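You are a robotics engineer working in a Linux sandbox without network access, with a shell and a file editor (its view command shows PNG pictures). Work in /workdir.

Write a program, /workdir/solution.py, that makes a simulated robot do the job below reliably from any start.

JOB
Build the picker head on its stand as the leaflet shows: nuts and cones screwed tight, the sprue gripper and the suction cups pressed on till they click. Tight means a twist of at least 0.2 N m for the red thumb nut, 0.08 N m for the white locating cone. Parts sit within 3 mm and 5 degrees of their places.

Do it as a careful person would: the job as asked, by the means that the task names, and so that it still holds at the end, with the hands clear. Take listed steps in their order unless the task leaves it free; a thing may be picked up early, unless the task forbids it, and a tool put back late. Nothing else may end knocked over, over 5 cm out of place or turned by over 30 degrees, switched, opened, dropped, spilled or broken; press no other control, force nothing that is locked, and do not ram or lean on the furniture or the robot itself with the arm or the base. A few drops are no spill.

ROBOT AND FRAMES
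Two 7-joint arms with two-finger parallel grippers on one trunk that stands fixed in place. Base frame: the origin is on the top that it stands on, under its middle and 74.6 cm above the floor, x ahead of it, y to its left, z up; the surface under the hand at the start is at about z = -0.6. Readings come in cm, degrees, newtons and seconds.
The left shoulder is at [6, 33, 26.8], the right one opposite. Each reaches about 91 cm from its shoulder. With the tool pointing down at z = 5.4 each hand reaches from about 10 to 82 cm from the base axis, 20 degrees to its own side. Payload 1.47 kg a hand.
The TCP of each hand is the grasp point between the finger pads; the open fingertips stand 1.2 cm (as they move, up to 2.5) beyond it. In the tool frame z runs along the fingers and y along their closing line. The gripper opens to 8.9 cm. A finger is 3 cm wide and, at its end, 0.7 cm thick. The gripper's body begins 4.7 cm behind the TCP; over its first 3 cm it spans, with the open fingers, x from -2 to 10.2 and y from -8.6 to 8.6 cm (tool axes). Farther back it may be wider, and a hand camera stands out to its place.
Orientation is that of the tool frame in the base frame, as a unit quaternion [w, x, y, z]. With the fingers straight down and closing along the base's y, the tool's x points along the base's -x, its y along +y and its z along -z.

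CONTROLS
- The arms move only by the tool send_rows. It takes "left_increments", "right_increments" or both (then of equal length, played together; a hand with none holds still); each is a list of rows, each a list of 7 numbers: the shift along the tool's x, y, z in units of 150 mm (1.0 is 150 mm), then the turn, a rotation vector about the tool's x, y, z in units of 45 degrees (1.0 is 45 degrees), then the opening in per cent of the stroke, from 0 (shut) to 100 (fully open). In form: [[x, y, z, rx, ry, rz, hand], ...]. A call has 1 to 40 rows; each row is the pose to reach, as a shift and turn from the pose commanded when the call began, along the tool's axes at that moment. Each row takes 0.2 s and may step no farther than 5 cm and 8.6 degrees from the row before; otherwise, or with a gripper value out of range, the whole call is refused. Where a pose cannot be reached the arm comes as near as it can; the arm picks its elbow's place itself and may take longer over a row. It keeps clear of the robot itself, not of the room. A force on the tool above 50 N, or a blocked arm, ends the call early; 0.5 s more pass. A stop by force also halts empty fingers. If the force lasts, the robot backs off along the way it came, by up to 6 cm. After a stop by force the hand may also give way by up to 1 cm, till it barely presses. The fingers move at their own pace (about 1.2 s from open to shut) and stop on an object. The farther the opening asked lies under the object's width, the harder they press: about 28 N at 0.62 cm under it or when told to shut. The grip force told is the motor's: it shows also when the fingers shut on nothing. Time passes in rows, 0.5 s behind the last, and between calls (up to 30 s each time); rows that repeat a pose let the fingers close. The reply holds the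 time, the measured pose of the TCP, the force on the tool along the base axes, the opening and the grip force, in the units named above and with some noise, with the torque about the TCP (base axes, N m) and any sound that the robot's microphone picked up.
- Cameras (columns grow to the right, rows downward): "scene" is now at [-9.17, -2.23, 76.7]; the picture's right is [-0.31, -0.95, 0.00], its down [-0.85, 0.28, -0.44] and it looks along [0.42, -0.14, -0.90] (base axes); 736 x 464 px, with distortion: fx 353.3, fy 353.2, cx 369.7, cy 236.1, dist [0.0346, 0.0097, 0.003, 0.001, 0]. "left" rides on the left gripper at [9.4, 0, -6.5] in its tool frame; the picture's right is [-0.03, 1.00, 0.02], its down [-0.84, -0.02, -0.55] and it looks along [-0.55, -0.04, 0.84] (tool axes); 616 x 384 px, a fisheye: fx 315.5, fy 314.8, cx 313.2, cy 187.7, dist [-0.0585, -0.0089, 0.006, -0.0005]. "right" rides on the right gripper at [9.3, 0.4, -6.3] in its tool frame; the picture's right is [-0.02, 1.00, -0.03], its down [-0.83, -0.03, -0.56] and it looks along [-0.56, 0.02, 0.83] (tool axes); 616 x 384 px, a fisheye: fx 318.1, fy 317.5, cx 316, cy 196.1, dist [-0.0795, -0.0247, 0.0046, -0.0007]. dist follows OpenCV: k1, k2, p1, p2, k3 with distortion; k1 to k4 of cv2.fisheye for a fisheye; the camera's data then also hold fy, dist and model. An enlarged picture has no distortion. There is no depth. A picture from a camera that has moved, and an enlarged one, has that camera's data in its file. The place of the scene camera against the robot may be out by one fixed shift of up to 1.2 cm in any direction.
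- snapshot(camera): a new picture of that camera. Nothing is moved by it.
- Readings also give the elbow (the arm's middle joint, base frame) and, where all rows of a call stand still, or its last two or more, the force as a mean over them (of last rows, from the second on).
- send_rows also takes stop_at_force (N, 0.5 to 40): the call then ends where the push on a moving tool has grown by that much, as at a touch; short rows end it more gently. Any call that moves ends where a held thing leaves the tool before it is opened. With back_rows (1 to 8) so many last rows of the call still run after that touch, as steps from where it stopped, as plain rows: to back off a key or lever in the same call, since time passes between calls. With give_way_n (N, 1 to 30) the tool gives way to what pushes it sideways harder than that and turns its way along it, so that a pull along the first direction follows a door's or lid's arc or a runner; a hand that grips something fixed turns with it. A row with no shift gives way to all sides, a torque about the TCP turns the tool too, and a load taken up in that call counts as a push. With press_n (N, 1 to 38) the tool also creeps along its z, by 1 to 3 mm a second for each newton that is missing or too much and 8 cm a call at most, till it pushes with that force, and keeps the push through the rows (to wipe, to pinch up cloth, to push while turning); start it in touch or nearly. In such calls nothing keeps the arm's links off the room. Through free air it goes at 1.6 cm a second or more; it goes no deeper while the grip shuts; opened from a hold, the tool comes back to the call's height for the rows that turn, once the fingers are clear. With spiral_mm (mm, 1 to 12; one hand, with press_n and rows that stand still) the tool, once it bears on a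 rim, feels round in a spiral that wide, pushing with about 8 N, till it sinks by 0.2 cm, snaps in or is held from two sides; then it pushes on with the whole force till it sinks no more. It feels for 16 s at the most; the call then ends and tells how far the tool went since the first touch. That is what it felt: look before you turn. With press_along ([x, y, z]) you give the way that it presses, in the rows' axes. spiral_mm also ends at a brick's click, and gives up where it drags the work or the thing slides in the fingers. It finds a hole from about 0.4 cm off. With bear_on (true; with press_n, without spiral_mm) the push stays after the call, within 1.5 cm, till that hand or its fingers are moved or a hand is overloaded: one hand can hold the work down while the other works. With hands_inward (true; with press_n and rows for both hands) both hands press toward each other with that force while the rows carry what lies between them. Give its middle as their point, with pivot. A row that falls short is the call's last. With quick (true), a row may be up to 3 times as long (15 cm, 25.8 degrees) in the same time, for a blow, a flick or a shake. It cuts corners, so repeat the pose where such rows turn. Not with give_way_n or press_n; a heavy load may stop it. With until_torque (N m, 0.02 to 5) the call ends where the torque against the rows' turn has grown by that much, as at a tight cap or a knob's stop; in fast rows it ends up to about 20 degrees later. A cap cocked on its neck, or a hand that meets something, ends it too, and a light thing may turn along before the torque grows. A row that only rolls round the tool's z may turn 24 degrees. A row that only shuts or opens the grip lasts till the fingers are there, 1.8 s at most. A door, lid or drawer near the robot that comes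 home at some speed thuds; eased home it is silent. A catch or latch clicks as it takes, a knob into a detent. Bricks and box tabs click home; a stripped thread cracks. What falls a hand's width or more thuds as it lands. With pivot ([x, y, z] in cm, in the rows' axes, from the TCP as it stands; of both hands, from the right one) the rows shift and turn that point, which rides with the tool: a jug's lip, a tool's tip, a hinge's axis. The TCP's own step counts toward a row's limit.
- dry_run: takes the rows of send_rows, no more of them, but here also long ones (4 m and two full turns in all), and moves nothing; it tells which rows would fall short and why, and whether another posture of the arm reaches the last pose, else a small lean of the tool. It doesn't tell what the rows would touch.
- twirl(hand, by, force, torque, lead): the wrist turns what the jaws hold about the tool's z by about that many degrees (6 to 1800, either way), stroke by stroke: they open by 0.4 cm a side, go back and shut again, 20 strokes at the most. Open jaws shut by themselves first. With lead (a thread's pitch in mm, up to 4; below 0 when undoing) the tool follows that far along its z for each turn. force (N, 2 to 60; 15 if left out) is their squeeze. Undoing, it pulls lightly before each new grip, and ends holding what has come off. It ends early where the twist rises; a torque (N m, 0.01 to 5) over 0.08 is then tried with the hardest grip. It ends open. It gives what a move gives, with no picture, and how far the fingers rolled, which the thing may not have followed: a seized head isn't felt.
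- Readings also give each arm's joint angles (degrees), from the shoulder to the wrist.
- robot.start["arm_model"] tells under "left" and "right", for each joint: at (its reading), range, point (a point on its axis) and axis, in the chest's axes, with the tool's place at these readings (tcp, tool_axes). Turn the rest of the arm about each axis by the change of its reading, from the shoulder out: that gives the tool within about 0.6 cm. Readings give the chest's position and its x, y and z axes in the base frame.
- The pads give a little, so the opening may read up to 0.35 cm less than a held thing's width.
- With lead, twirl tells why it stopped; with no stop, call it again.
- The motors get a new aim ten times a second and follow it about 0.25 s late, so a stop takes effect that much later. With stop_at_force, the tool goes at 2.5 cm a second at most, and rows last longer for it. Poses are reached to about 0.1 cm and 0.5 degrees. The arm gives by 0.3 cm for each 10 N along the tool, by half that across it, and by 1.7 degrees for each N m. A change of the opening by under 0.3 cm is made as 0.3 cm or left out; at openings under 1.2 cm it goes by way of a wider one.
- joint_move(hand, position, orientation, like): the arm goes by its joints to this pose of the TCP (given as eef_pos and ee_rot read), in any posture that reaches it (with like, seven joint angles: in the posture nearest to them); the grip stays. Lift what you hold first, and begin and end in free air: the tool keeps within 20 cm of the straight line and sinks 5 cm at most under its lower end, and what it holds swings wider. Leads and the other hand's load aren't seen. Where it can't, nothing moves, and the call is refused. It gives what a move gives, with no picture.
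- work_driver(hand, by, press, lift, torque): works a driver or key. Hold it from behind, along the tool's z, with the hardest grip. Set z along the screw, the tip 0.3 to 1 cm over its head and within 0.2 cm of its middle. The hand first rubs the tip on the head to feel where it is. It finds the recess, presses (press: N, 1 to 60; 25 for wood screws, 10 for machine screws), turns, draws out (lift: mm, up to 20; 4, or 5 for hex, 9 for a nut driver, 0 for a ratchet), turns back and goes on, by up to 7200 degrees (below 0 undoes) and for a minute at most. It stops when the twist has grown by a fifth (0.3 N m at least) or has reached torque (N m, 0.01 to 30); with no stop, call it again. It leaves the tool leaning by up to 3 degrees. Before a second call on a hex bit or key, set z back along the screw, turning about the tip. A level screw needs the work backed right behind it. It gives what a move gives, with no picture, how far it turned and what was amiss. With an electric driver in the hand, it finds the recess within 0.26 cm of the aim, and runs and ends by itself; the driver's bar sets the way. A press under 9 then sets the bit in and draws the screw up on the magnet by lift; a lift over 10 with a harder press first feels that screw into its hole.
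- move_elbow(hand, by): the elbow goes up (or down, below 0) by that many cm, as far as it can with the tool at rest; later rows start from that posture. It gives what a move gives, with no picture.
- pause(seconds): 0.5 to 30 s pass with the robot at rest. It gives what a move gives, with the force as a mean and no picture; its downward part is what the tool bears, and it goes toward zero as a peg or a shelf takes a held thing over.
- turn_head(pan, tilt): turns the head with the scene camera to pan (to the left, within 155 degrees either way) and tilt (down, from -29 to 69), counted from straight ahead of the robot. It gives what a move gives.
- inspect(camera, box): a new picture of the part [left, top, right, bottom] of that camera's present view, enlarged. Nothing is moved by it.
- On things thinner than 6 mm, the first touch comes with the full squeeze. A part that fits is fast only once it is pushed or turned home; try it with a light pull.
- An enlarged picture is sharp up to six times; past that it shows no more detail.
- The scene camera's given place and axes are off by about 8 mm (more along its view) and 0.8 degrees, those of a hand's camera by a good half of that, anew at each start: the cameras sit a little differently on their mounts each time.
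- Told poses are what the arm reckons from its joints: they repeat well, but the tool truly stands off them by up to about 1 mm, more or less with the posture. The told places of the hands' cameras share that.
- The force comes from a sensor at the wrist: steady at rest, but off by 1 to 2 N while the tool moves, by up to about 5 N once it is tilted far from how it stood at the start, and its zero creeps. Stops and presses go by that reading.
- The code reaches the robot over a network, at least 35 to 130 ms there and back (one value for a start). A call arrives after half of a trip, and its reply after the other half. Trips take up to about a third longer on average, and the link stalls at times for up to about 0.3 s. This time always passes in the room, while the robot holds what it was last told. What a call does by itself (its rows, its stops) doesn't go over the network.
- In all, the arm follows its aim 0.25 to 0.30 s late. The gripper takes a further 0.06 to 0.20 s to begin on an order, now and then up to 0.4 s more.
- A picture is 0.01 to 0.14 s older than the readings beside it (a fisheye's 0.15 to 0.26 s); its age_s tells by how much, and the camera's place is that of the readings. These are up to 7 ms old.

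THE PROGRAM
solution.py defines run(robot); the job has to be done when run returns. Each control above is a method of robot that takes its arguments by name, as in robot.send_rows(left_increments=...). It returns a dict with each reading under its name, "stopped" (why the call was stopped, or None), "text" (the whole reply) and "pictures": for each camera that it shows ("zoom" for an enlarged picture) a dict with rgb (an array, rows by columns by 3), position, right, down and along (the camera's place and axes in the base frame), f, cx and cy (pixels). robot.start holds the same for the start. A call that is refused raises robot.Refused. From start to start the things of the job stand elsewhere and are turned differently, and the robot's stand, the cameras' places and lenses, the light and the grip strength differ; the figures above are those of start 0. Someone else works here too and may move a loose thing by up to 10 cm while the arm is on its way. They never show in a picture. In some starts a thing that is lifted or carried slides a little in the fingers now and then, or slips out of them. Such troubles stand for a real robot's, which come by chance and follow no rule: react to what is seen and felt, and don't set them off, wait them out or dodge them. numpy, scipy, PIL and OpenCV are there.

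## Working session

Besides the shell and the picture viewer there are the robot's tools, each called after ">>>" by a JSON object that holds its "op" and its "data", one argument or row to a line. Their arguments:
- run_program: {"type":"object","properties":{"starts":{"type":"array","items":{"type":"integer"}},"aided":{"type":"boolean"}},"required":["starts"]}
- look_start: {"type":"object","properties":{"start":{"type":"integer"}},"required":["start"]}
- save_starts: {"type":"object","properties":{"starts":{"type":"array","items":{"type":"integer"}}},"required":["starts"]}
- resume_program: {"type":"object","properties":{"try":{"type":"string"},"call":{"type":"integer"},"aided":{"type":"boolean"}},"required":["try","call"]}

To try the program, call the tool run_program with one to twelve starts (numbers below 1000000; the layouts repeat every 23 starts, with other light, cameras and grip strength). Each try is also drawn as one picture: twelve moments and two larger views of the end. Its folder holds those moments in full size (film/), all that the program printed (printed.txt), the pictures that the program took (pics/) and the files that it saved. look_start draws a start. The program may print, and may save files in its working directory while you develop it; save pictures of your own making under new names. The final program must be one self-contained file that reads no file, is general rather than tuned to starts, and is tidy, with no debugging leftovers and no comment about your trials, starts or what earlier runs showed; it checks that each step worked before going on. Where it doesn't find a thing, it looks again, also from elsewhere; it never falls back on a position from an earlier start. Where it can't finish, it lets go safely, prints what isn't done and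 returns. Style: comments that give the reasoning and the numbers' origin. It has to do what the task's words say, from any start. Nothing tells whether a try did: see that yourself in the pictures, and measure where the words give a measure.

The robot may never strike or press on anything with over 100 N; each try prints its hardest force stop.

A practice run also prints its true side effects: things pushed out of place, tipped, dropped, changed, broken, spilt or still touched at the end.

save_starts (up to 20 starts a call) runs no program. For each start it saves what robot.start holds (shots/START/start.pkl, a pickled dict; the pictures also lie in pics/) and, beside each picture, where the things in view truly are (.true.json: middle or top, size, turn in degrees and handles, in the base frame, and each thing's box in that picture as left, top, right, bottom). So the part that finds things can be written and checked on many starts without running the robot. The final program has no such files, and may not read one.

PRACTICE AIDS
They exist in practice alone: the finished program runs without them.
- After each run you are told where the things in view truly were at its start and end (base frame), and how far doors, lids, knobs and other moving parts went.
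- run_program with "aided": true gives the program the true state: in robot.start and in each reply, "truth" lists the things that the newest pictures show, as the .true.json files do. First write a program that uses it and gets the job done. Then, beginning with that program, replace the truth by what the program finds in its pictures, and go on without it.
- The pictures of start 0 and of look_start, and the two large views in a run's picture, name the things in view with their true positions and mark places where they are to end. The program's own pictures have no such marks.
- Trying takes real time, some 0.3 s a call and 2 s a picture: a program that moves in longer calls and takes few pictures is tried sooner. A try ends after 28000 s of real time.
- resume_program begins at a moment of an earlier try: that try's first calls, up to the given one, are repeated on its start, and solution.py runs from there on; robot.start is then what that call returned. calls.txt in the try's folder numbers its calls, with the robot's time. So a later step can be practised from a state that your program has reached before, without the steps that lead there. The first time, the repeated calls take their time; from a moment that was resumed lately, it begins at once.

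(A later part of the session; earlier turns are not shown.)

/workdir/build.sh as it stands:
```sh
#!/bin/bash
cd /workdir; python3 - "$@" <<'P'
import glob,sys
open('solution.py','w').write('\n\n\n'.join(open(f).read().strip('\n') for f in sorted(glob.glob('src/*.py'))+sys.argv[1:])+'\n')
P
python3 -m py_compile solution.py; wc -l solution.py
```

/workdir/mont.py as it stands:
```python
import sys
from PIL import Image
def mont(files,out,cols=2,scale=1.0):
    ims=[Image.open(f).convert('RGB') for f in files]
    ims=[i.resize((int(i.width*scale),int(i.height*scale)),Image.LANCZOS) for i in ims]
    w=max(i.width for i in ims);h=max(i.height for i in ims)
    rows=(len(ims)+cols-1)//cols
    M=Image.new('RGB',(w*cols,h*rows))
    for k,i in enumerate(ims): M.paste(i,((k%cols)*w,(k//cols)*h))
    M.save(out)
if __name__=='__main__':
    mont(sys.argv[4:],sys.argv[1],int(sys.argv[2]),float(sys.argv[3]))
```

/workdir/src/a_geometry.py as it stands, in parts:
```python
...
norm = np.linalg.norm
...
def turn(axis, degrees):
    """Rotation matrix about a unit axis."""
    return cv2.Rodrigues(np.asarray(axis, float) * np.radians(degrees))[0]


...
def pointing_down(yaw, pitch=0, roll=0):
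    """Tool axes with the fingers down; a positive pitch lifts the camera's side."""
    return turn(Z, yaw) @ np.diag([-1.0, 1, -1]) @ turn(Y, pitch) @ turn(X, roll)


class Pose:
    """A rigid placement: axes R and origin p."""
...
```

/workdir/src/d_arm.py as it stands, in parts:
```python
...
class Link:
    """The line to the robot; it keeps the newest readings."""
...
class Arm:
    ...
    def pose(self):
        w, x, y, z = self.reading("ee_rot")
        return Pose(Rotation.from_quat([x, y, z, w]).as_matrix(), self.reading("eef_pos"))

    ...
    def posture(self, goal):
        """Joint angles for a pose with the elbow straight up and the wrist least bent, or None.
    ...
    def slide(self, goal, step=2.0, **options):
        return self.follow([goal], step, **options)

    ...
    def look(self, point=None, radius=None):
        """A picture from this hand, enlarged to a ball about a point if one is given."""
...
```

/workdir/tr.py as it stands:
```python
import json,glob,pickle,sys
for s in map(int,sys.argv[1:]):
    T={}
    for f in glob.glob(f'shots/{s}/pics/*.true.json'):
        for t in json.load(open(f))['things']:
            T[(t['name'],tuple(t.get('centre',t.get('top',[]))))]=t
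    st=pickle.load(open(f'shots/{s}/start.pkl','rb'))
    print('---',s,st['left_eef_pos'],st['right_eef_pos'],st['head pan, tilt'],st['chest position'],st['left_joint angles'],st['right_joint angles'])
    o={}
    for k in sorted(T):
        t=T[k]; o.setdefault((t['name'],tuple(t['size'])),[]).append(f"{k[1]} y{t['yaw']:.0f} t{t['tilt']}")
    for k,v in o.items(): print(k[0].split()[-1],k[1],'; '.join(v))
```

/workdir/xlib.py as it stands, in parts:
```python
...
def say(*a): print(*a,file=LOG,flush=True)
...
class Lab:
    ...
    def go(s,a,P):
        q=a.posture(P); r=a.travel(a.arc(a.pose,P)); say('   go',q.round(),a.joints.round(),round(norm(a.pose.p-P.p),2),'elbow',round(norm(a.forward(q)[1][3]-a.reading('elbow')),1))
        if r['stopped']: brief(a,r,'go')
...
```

View /workdir/tmp/a.png

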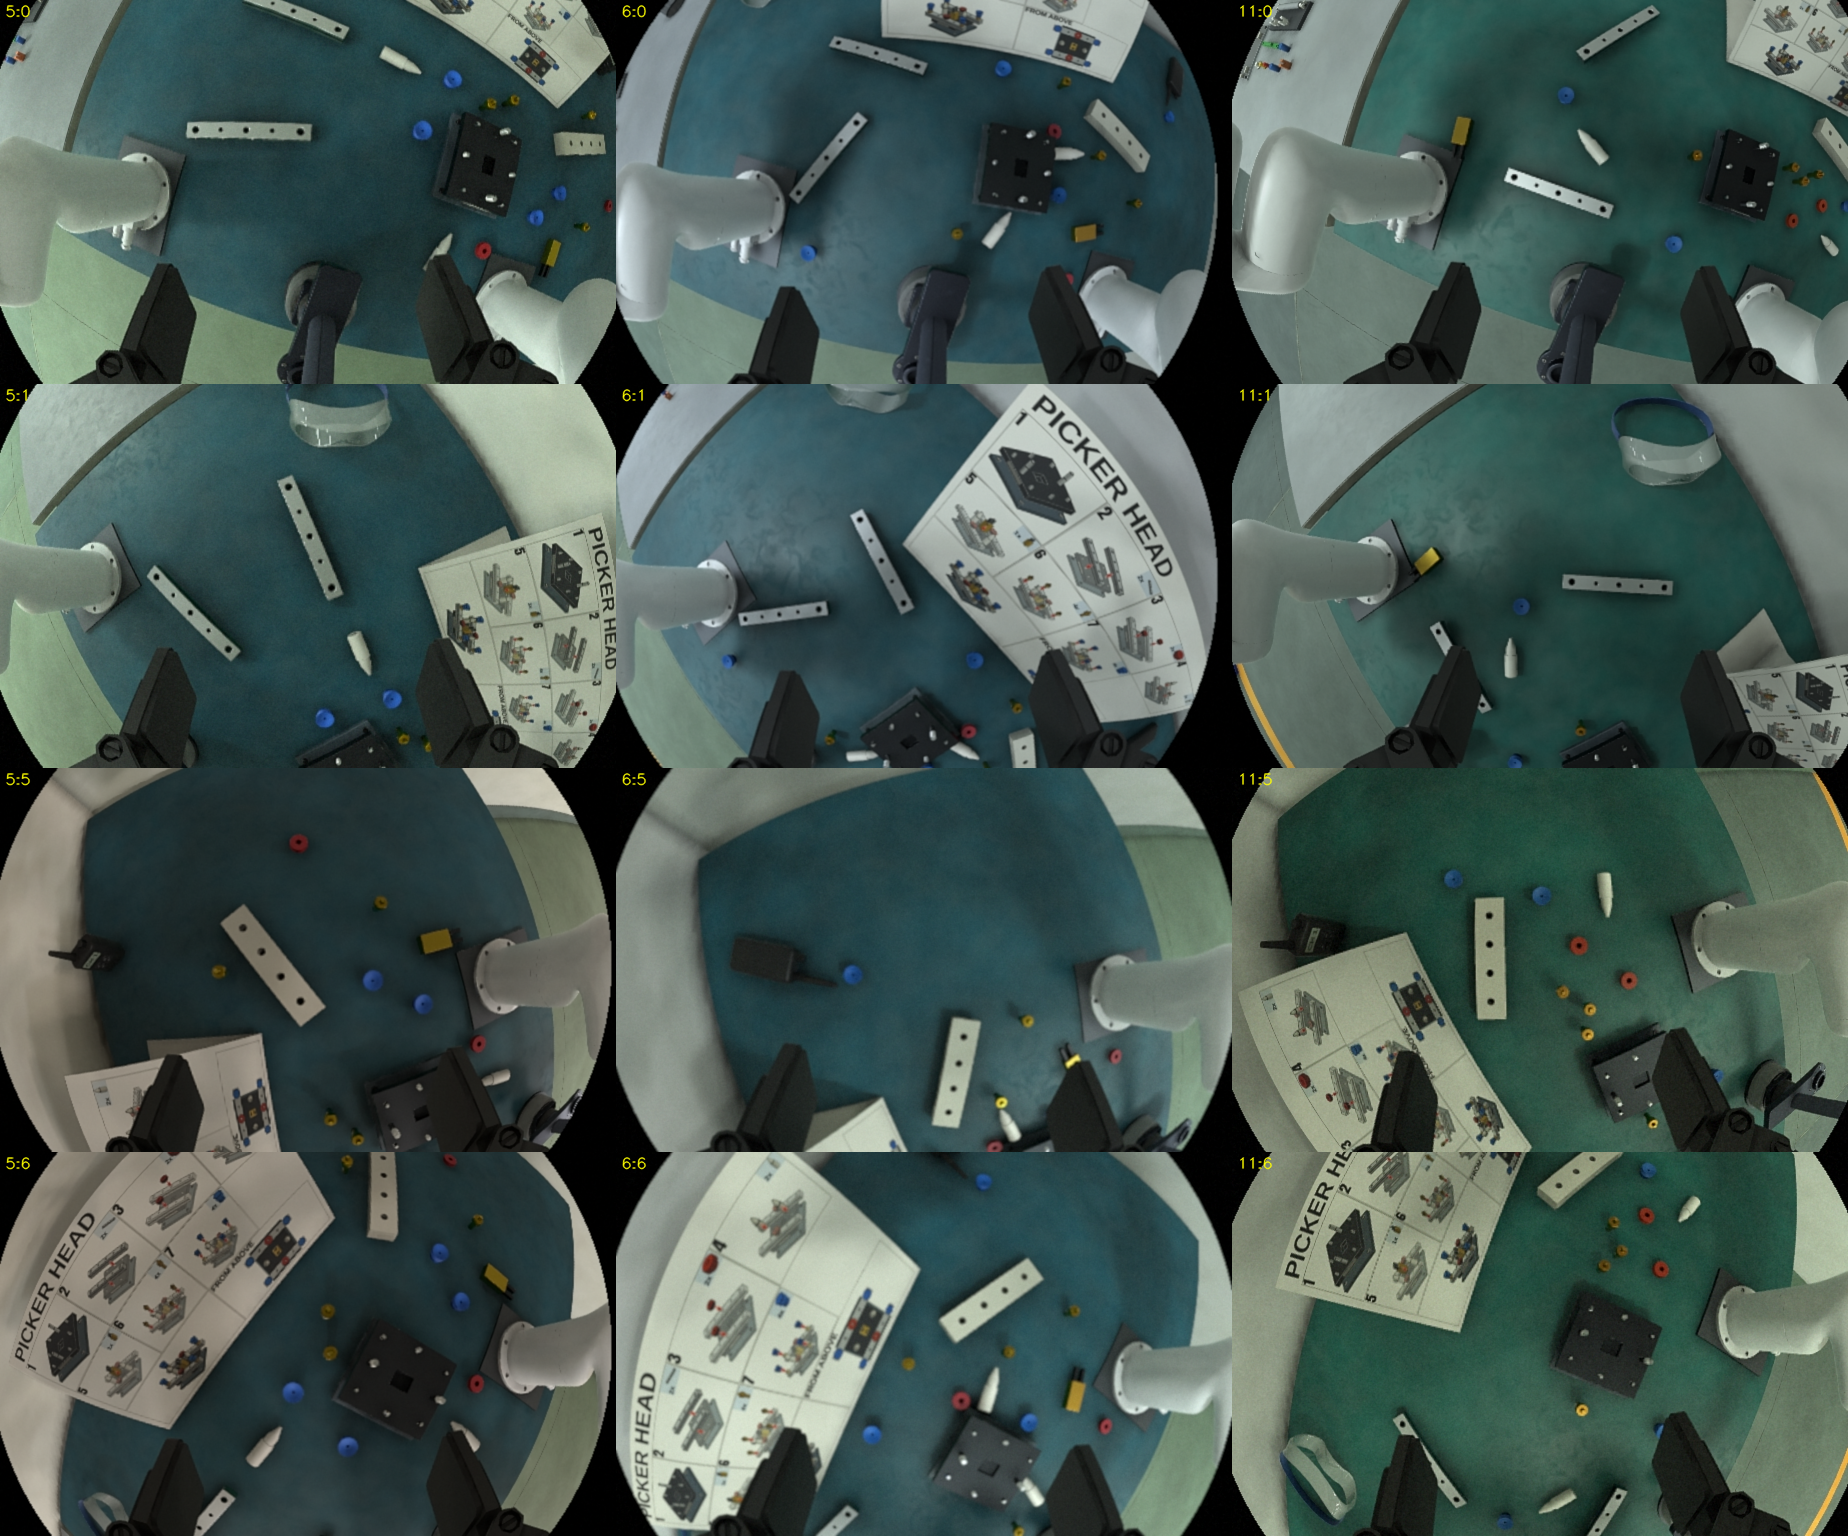

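>>> {"op": "save_starts", "data": {
  "starts": [23,24,25,26,27,28,29,30,31,32,33,34,48,49,52,56,71,72,75,94]
}}

```text
shots/23: start.pkl, pics/000_scene.true.json, pics/000_right.true.json, pics/000_left.true.json
shots/24: start.pkl, pics/000_scene.true.json, pics/000_right.true.json, pics/000_left.true.json
shots/25: start.pkl, pics/000_scene.true.json, pics/000_right.true.json, pics/000_left.true.json
shots/26: start.pkl, pics/000_scene.true.json, pics/000_right.true.json, pics/000_left.true.json
shots/27: start.pkl, pics/000_scene.true.json, pics/000_right.true.json, pics/000_left.true.json
shots/28: start.pkl, pics/000_scene.true.json, pics/000_right.true.json, pics/000_left.true.json
shots/29: start.pkl, pics/000_scene.true.json, pics/000_right.true.json, pics/000_left.true.json
shots/30: start.pkl, 
shots/31: start.pkl, pics/000_scene.true.json, pics/000_right.true.json, pics/000_left.true.json
shots/32: start.pkl, pics/000_scene.true.json, pics/000_right.true.json, pics/000_left.true.json
shots/33: start.pkl, pics/000_scene.true.json, pics/000_right.true.json, pics/000_left.true.json
shots/34: start.pkl, pics/000_scene.true.json, pics/000_right.true.json, pics/000_left.true.json
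shots/48: start.pkl, pics/000_scene.true.json, pics/000_right.true.json, pics/000_left.true.json
shots/49: start.pkl, pics/000_scene.true.json, pics/000_right.true.json, pics/000_left.true.json
shots/52: start.pkl, pics/000_scene.true.json, pics/000_right.true.json, pics/000_left.true.json
shots/56: start.pkl, pics/000_scene.true.json, pics/000_right.true.json, pics/000_left.true.json
shots/71: start.pkl, pics/000_scene.true.json, pics/000_right.true.json, pics/000_left.true.json
shots/72: start.pkl, pics/000_scene.true.json, pics/000_right.true.json, pics/000_left.true.json
shots/75: start.pkl, pics/000_scene.true.json, pics/000_right.true.json, pics/000_left.true.json
shots/94: start.pkl, pics/000_scene.true.json, pics/000_right.true.json, pics/000_left.true.json
```

```bash
cd /workdir && python3 tr.py 2 25 48 | cut -c1-260; ls shots/30/pics; python3 mont.py tmp/a.png 4 0.62 $(for i in 23 24 25 26 27 28 29 31 32 33 34 48 49 52 56 71 72 75 94; do echo shots/$i/pics/000_scene.png; done)
```

```text
--- 2 [42.51, 44.1, 32.38] [46.27, 0.14, 34.57] [17.8, 67.0] [0.01, -0.0, 26.81] [-36.6, -19.9, 16.4, 120.3, 5.6, 78.9, 157.8] [28.9, 9.0, 11.8, 86.9, -1.8, 84.3, -139.3]
rail (18.6, 2.3, 2.1) (42.3, 47.9, 0.4) y133 t0; (47.4, 27.4, 0.4) y-140 t0
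cup (2.7, 2.7, 2.6) (13.4, 0.8, 0.7) y-146 t0; (18.1, 24.4, 0.7) y174 t0; (21.3, 5.0, 0.7) y5 t0; (34.1, 21.1, 0.7) y-60 t0
stem (1.8, 1.8, 5.0) (-7.7, 7.5, 1.9) y-104 t0; (11.7, 11.9, 1.9) y176 t0; (20.2, 10.1, 1.9) y-63 t0; (23.1, -29.6, 1.9) y74 t0
leaflet (43.5, 20.0, 27.5) (53.6, 0.2, 13.1) y-131 t0
nut (2.7, 2.6, 1.7) (21.9, 28.1, 0.2) y-113 t0; (30.9, 24.5, 0.2) y-30 t0
gripper (2.1, 2.7, 7.4) (32.4, -22.3, 0.4) y170 t90
cone (2.1, 2.1, 7.0) (20.5, 38.3, 0.4) y63 t90; (32.8, 8.5, 0.4) y45 t90
--- 25 [35.09, 50.88, 37.7] [45.39, 9.12, 27.89] [6.1, 66.1] [-0.0, -0.0, 26.79] [-43.5, -25.9, 8.9, 116.9, 3.8, 88.8, 144.3] [43.5, 20.0, 4.2, 82.7, -1.5, 77.3, -132.1]
rail (18.6, 2.3, 2.1) (42.3, 47.9, 0.4) y133 t0; (47.3, 27.4, 0.4) y-140 t0
cup (2.7, 2.7, 2.6) (13.4, 0.8, 0.7) y-146 t0; (18.0, 24.4, 0.7) y174 t0; (21.3, 5.0, 0.7) y5 t0; (34.1, 21.1, 0.7) y-60 t0
stem (1.8, 1.8, 5.0) (-7.7, 7.5, 1.9) y-104 t0; (11.6, 11.9, 1.9) y176 t0; (20.2, 10.1, 1.9) y-63 t0; (23.1, -29.6, 1.9) y74 t0
leaflet (43.5, 20.0, 27.5) (53.6, 0.2, 13.1) y-131 t0
nut (2.7, 2.6, 1.7) (21.9, 28.1, 0.2) y-113 t0; (30.9, 24.5, 0.2) y-30 t0
gripper (2.1, 2.7, 7.4) (32.4, -22.3, 0.4) y170 t90
cone (2.1, 2.1, 7.0) (20.5, 38.3, 0.4) y63 t90; (32.8, 8.5, 0.4) y45 t90
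--- 48 [36.55, 52.61, 34.61] [46.32, 1.14, 27.3] [17.8, 66.9] [0.0, -0.01, 26.79] [-42.6, -22.5, 7.9, 119.4, 3.0, 82.9, 144.3] [30.4, 10.0, 10.8, 97.5, -2.0, 72.6, -138.3]
rail (18.6, 2.3, 2.1) (42.3, 47.9, 0.4) y133 t0; (47.3, 27.4, 0.4) y-140 t0
cup (2.7, 2.7, 2.6) (13.4, 0.8, 0.7) y-146 t0; (18.0, 24.4, 0.7) y174 t0; (21.3, 5.0, 0.7) y5 t0; (34.1, 21.1, 0.7) y-60 t0
stem (1.8, 1.8, 5.0) (-7.7, 7.5, 1.9) y-104 t0; (11.6, 11.9, 1.9) y176 t0; (20.2, 10.1, 1.9) y-63 t0; (23.1, -29.6, 1.9) y74 t0
leaflet (43.5, 20.0, 27.5) (53.6, 0.2, 13.1) y-131 t0
nut (2.7, 2.6, 1.7) (21.9, 28.1, 0.2) y-113 t0; (30.9, 24.5, 0.2) y-30 t0
gripper (2.1, 2.7, 7.4) (32.4, -22.3, 0.4) y170 t90
cone (2.1, 2.1, 7.0) (20.5, 38.3, 0.4) y63 t90; (32.8, 8.5, 0.4) y45 t90
000_left.json
000_left.png
000_right.json
000_right.png
000_scene.json
000_scene.png
```

View /workdir/tmp/a.png

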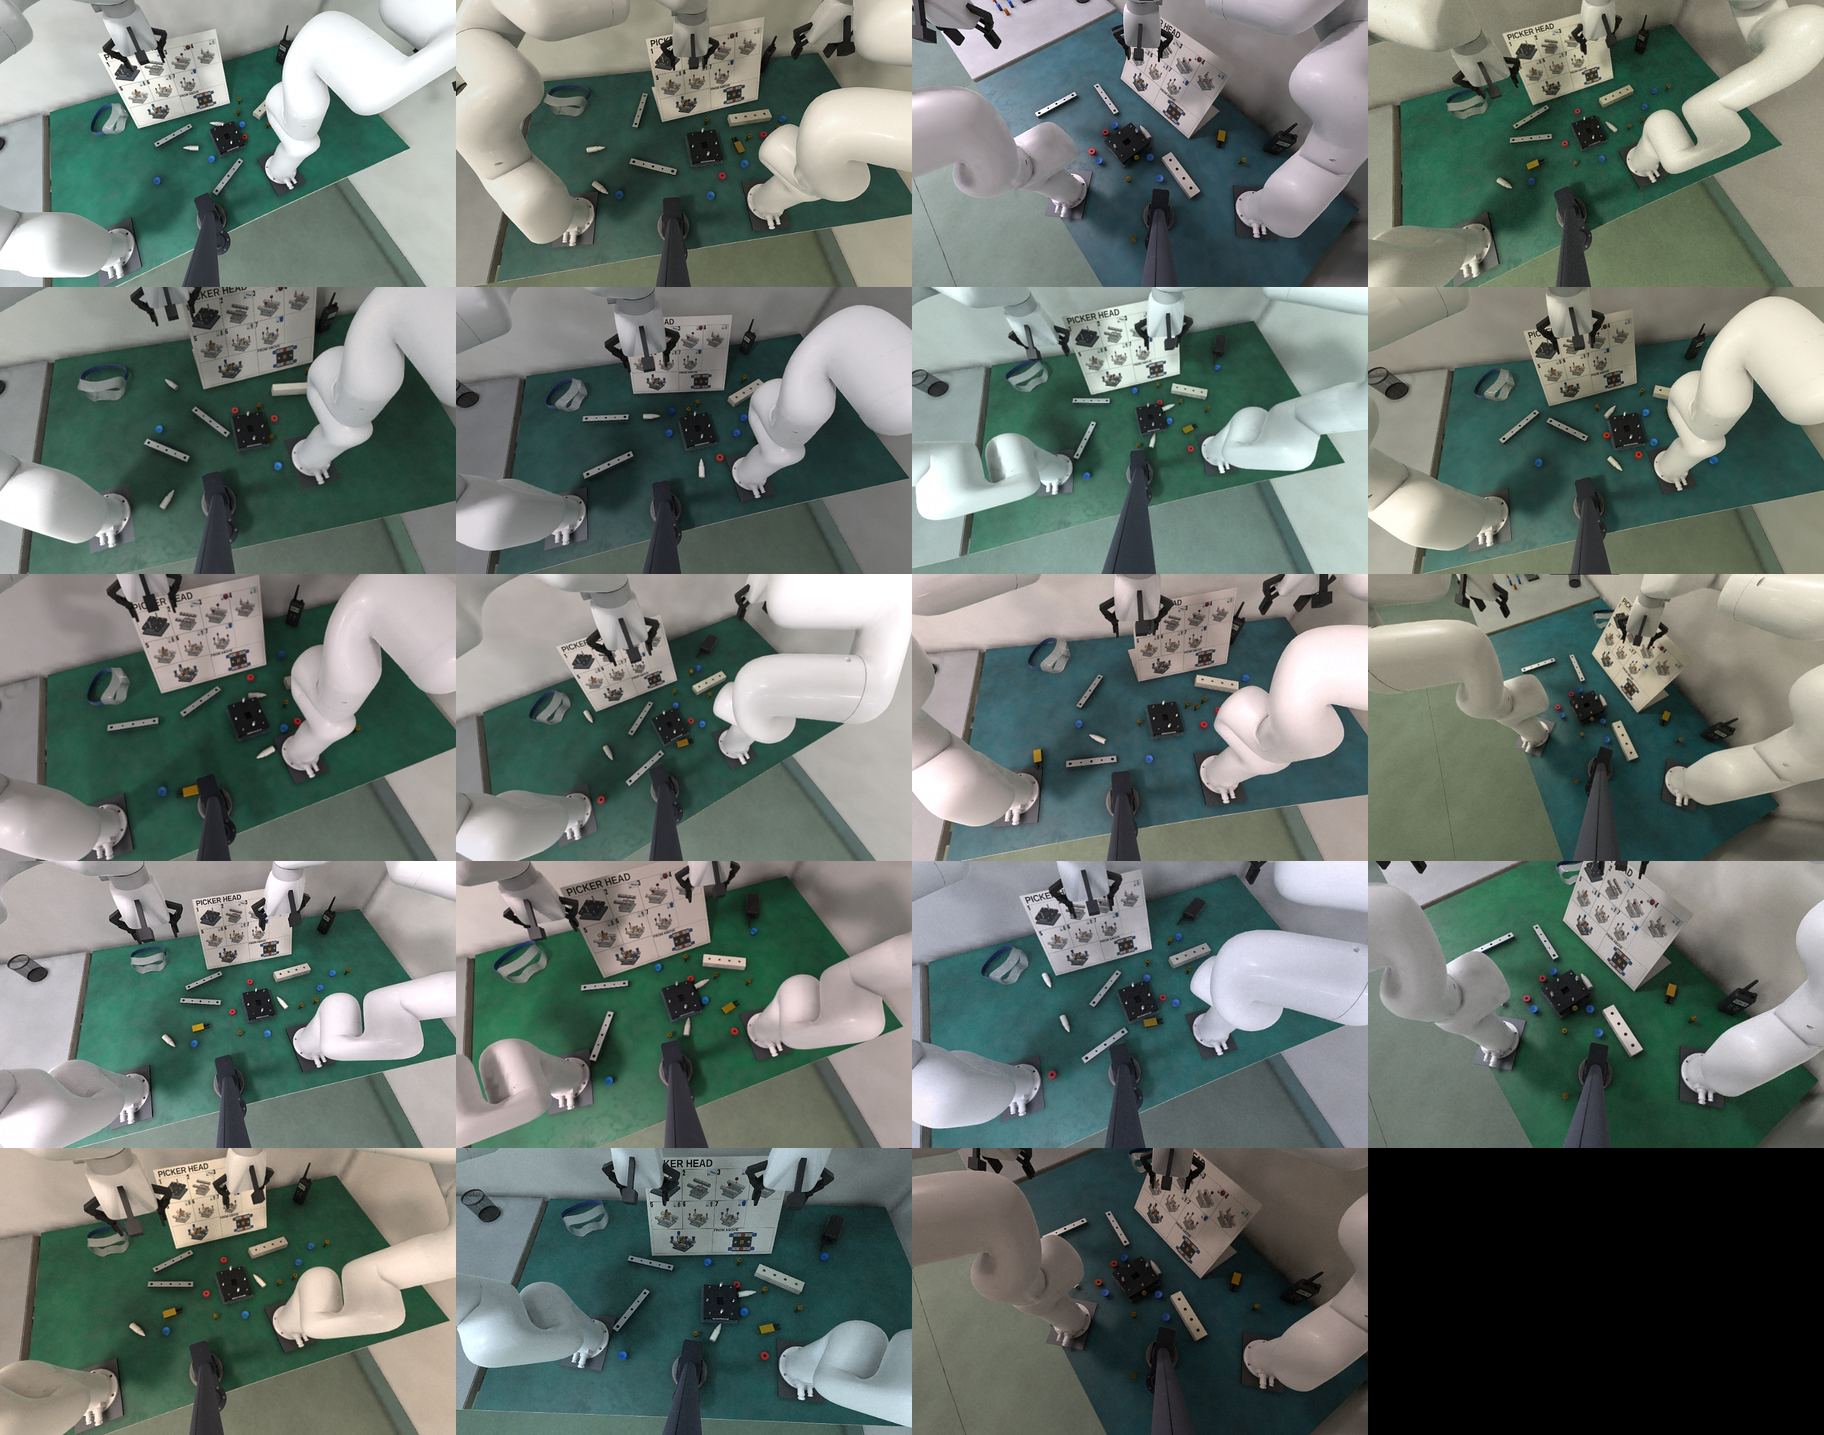

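```bash
cd /workdir && python3 - <<'E'
import pickle
s=pickle.load(open('shots/0/start.pkl','rb'))
print(s['arm_model']['left']['range'])
E
for i in 0 1 2 3 4 5 6 8 9 10 11; do python3 tr.py $i | grep -E "leaflet|rack|radio|goggles" | cut -c1-90; done
cat > x1.py <<'E'
def run(robot):
    s=Lab(robot); L,R=s.L,s.R; t0=time.time(); say(time.ctime())
    for pan in(-55,0,55):
        r=s.link('turn_head',pan=pan,tilt=60); say(r['time']); s.link('pause',seconds=.5)
        PICS.append(dict(cam='scene',pic=robot.snapshot(camera='scene')['pictures']['scene'],tag='scene',joints={h:s.link.readings[h+'_joint angles'] for h in ('left','right')}))
    def vp(a,az,r):
        sg=1 if a is R else -1; az*=sg; Rm=pointing_down(az+sg*90,30); c=a.shoulder+turn(Z,az)@X*r; c[2]=46
        return Pose(Rm,c-Rm@a.mount.p)
    def cam(a,c,yaw,pitch):
        Rm=pointing_down(yaw,pitch); return Pose(Rm,np.array(c)-Rm@a.mount.p)
    for a in(L,R): a.slide(Pose(a.pose.R,[*a.pose.p[:2],40]),3)
    for c,yaw,pitch in(((-6,24,40),-80,-20),((-6,24,22),-80,-15),((28,4,22),190,-15),((30,4,44),190,-25),((30,-5,44),225,-25),((34,-20,40),235,-20)):
        P=cam(L,c,yaw,pitch)
        if L.posture(P) is None: say('no',c); continue
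        s.go(L,P); s.look(L,tag='pole')
    s.go(L,vp(L,-30,30))
    for c,yaw,pitch in(((-6,-22,44),80,-10),((24,-22,24),135,-15),((24,-15,44),100,-30)):
        P=cam(R,c,yaw,pitch)
        if R.posture(P) is None: say('no',c); continue
        s.go(R,P); s.look(R,tag='pole')
E
cat > tmp/s2.py <<'E'
exec(open('/workdir/dev.py').read())
class Rb: start=pickle.load(open('shots/0/start.pkl','rb'))
link=Link(Rb); L=Arm(link,'left'); R=Arm(link,'right')
def cam(a,c,yaw,pitch):
    Rm=pointing_down(yaw,pitch); return Pose(Rm,np.array(c)-Rm@a.mount.p)
for a,c,yaw,pitch in((L,(-6,24,40),-80,-20),(L,(-25,24,30),-45,-20),(L,(-22,28,40),-60,-15),(L,(28,4,22),190,-15),(L,(30,4,44),190,-25),(L,(30,-5,44),225,-25),(L,(34,-20,40),235,-20),(R,(-25,-24,30),45,-15),(R,(24,-22,24),135,-15),(R,(34,-22,30),135,-15),(R,(28,-15,44),100,-30)):
    P=cam(a,c,yaw,pitch); print(c,P.p,a.posture(P))
E
python3 tmp/s2.py
```

```text
[[-175.0, 175.0], [-116.0, 118.0], [-175.0, 175.0], [-3.0, 181.0], [-175.0, 175.0], [-95.0, 178.0], [-175.0, 175.0]]
leaflet (44.5, 20.4, 28.1) (58.9, -7.8, 13.4) y-96 t0
leaflet (45.1, 20.7, 28.5) (57.4, -18.1, 13.6) y-78 t0
leaflet (43.5, 20.0, 27.5) (53.6, 0.2, 13.1) y-131 t0
rack (16.4, 3.9, 2.7) (38.5, -38.9, 0.5) y-87 t0
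leaflet (44.6, 20.4, 28.2) (52.3, -27.0, 14.1) y-90 t0
leaflet (42.2, 19.3, 26.6) (59.1, -17.3, 12.8) y-99 t0
leaflet (45.0, 20.7, 28.5) (53.7, -1.4, 13.8) y-81 t0
leaflet (41.1, 18.8, 26.0) (55.2, -12.7, 12.7) y-87 t0
leaflet (44.8, 20.6, 28.3) (56.7, -16.2, 13.6) y-92 t0
rack (17.0, 4.0, 2.8) (37.4, -37.0, 1.1) y-81 t0
rack (16.5, 3.9, 2.7) (42.1, -41.9, 0.6) y-108 t0
(-6, 24, 40) [-4.136 13.139 37.296] [ 134.91   -61.925    0.     141.667  -16.257   88.502 -126.345]
(-25, 24, 30) [-17.243  16.173  27.296] [158.962 -32.56    0.    139.58  -18.407  81.822 -61.975]
(-22, 28, 40) [-16.672  18.672  36.346] [161.407 -39.329   0.    129.3   -14.717  92.962 -78.977]
(28, 4, 22) [17.413  2.184 18.346] [ 60.885 -20.889   0.    145.29   16.145  61.589  62.417]
(30, 4, 44) [18.948  2.102 42.266] [ 50.242 -17.778   0.    104.424  22.347 105.215  63.912]
(30, -5, 44) [ 22.036 -12.894  42.266] [ 59.152  -3.942   0.     94.308  24.347  83.735 102.72 ]
(34, -20, 40) [ 27.639 -28.998  37.296] [ 64.528  32.346   0.     53.07   17.391  84.668 119.415]
(-25, -24, 30) [-17.11  -16.802  26.338] [156.399 -35.14    0.    142.404 -14.227  78.668 -65.064]
(24, -22, 24) [ 16.802 -14.11   20.338] [ 44.785 -56.627   0.    164.19   15.695  73.109  85.105]
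(34, -22, 30) [ 26.802 -14.11   26.338] [ 30.401 -37.101   0.    143.977  14.871  77.41   71.595]
(28, -15, 44) [26.528 -3.833 43.224] [ 38.224 -35.876   0.    123.245  26.699  78.671 116.146]
```

```bash
cd /workdir && cat > x1.py <<'E'
def run(robot):
    s=Lab(robot); L,R=s.L,s.R; t0=time.time(); say(time.ctime())
    for pan in(-55,0,55):
        r=s.link('turn_head',pan=pan,tilt=60); say(r['time'],list(r.get('pictures',{}))); s.link('pause',seconds=.5)
        PICS.append(dict(cam='scene',pic=robot.snapshot(camera='scene')['pictures']['scene'],tag='scene',joints={h:s.link.readings[h+'_joint angles'] for h in ('left','right')}))
    pickle.dump(PICS,open('pics.pkl','wb'))
    if norm(R.pose.p-[6.88,-73.05,34.76])>.2: return
    s.link('turn_head',pan=0,tilt=65)
    def vp(a,az,r):
        sg=1 if a is R else -1; az*=sg; Rm=pointing_down(az+sg*90,30); c=a.shoulder+turn(Z,az)@X*r; c[2]=46
        return Pose(Rm,c-Rm@a.mount.p)
    def cam(a,c,yaw,pitch):
        Rm=pointing_down(yaw,pitch); return Pose(Rm,np.array(c)-Rm@a.mount.p)
    for a in(L,R): a.slide(Pose(a.pose.R,[*a.pose.p[:2],40]),3)
    for c,yaw,pitch in(((34,-20,40),150,-20),((30,-5,48),170,-45),((30,14,44),200,-25),((28,8,22),190,-15),((22,28,48),230,-40),((-22,32,40),-60,-15),((-22,32,48),-60,-45)):
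        P=cam(L,c,yaw,pitch)
        if L.posture(P) is None: say('no',c); continue
        if c==(-22,32,40): s.go(L,cam(L,(8,26,40),-90,0))
        s.go(L,P); s.look(L,tag='pole')
    for c,yaw,pitch in(((-22,-40,44),70,-20),((-25,-28,30),45,-15)):
        P=cam(R,c,yaw,pitch)
        if R.posture(P) is None or R.posture(P)[0]>0: say('no',c); continue
        s.go(R,P); s.look(R,tag='pole')
E
./build.sh xlib.py x1.py
```

```text
715 solution.py
```

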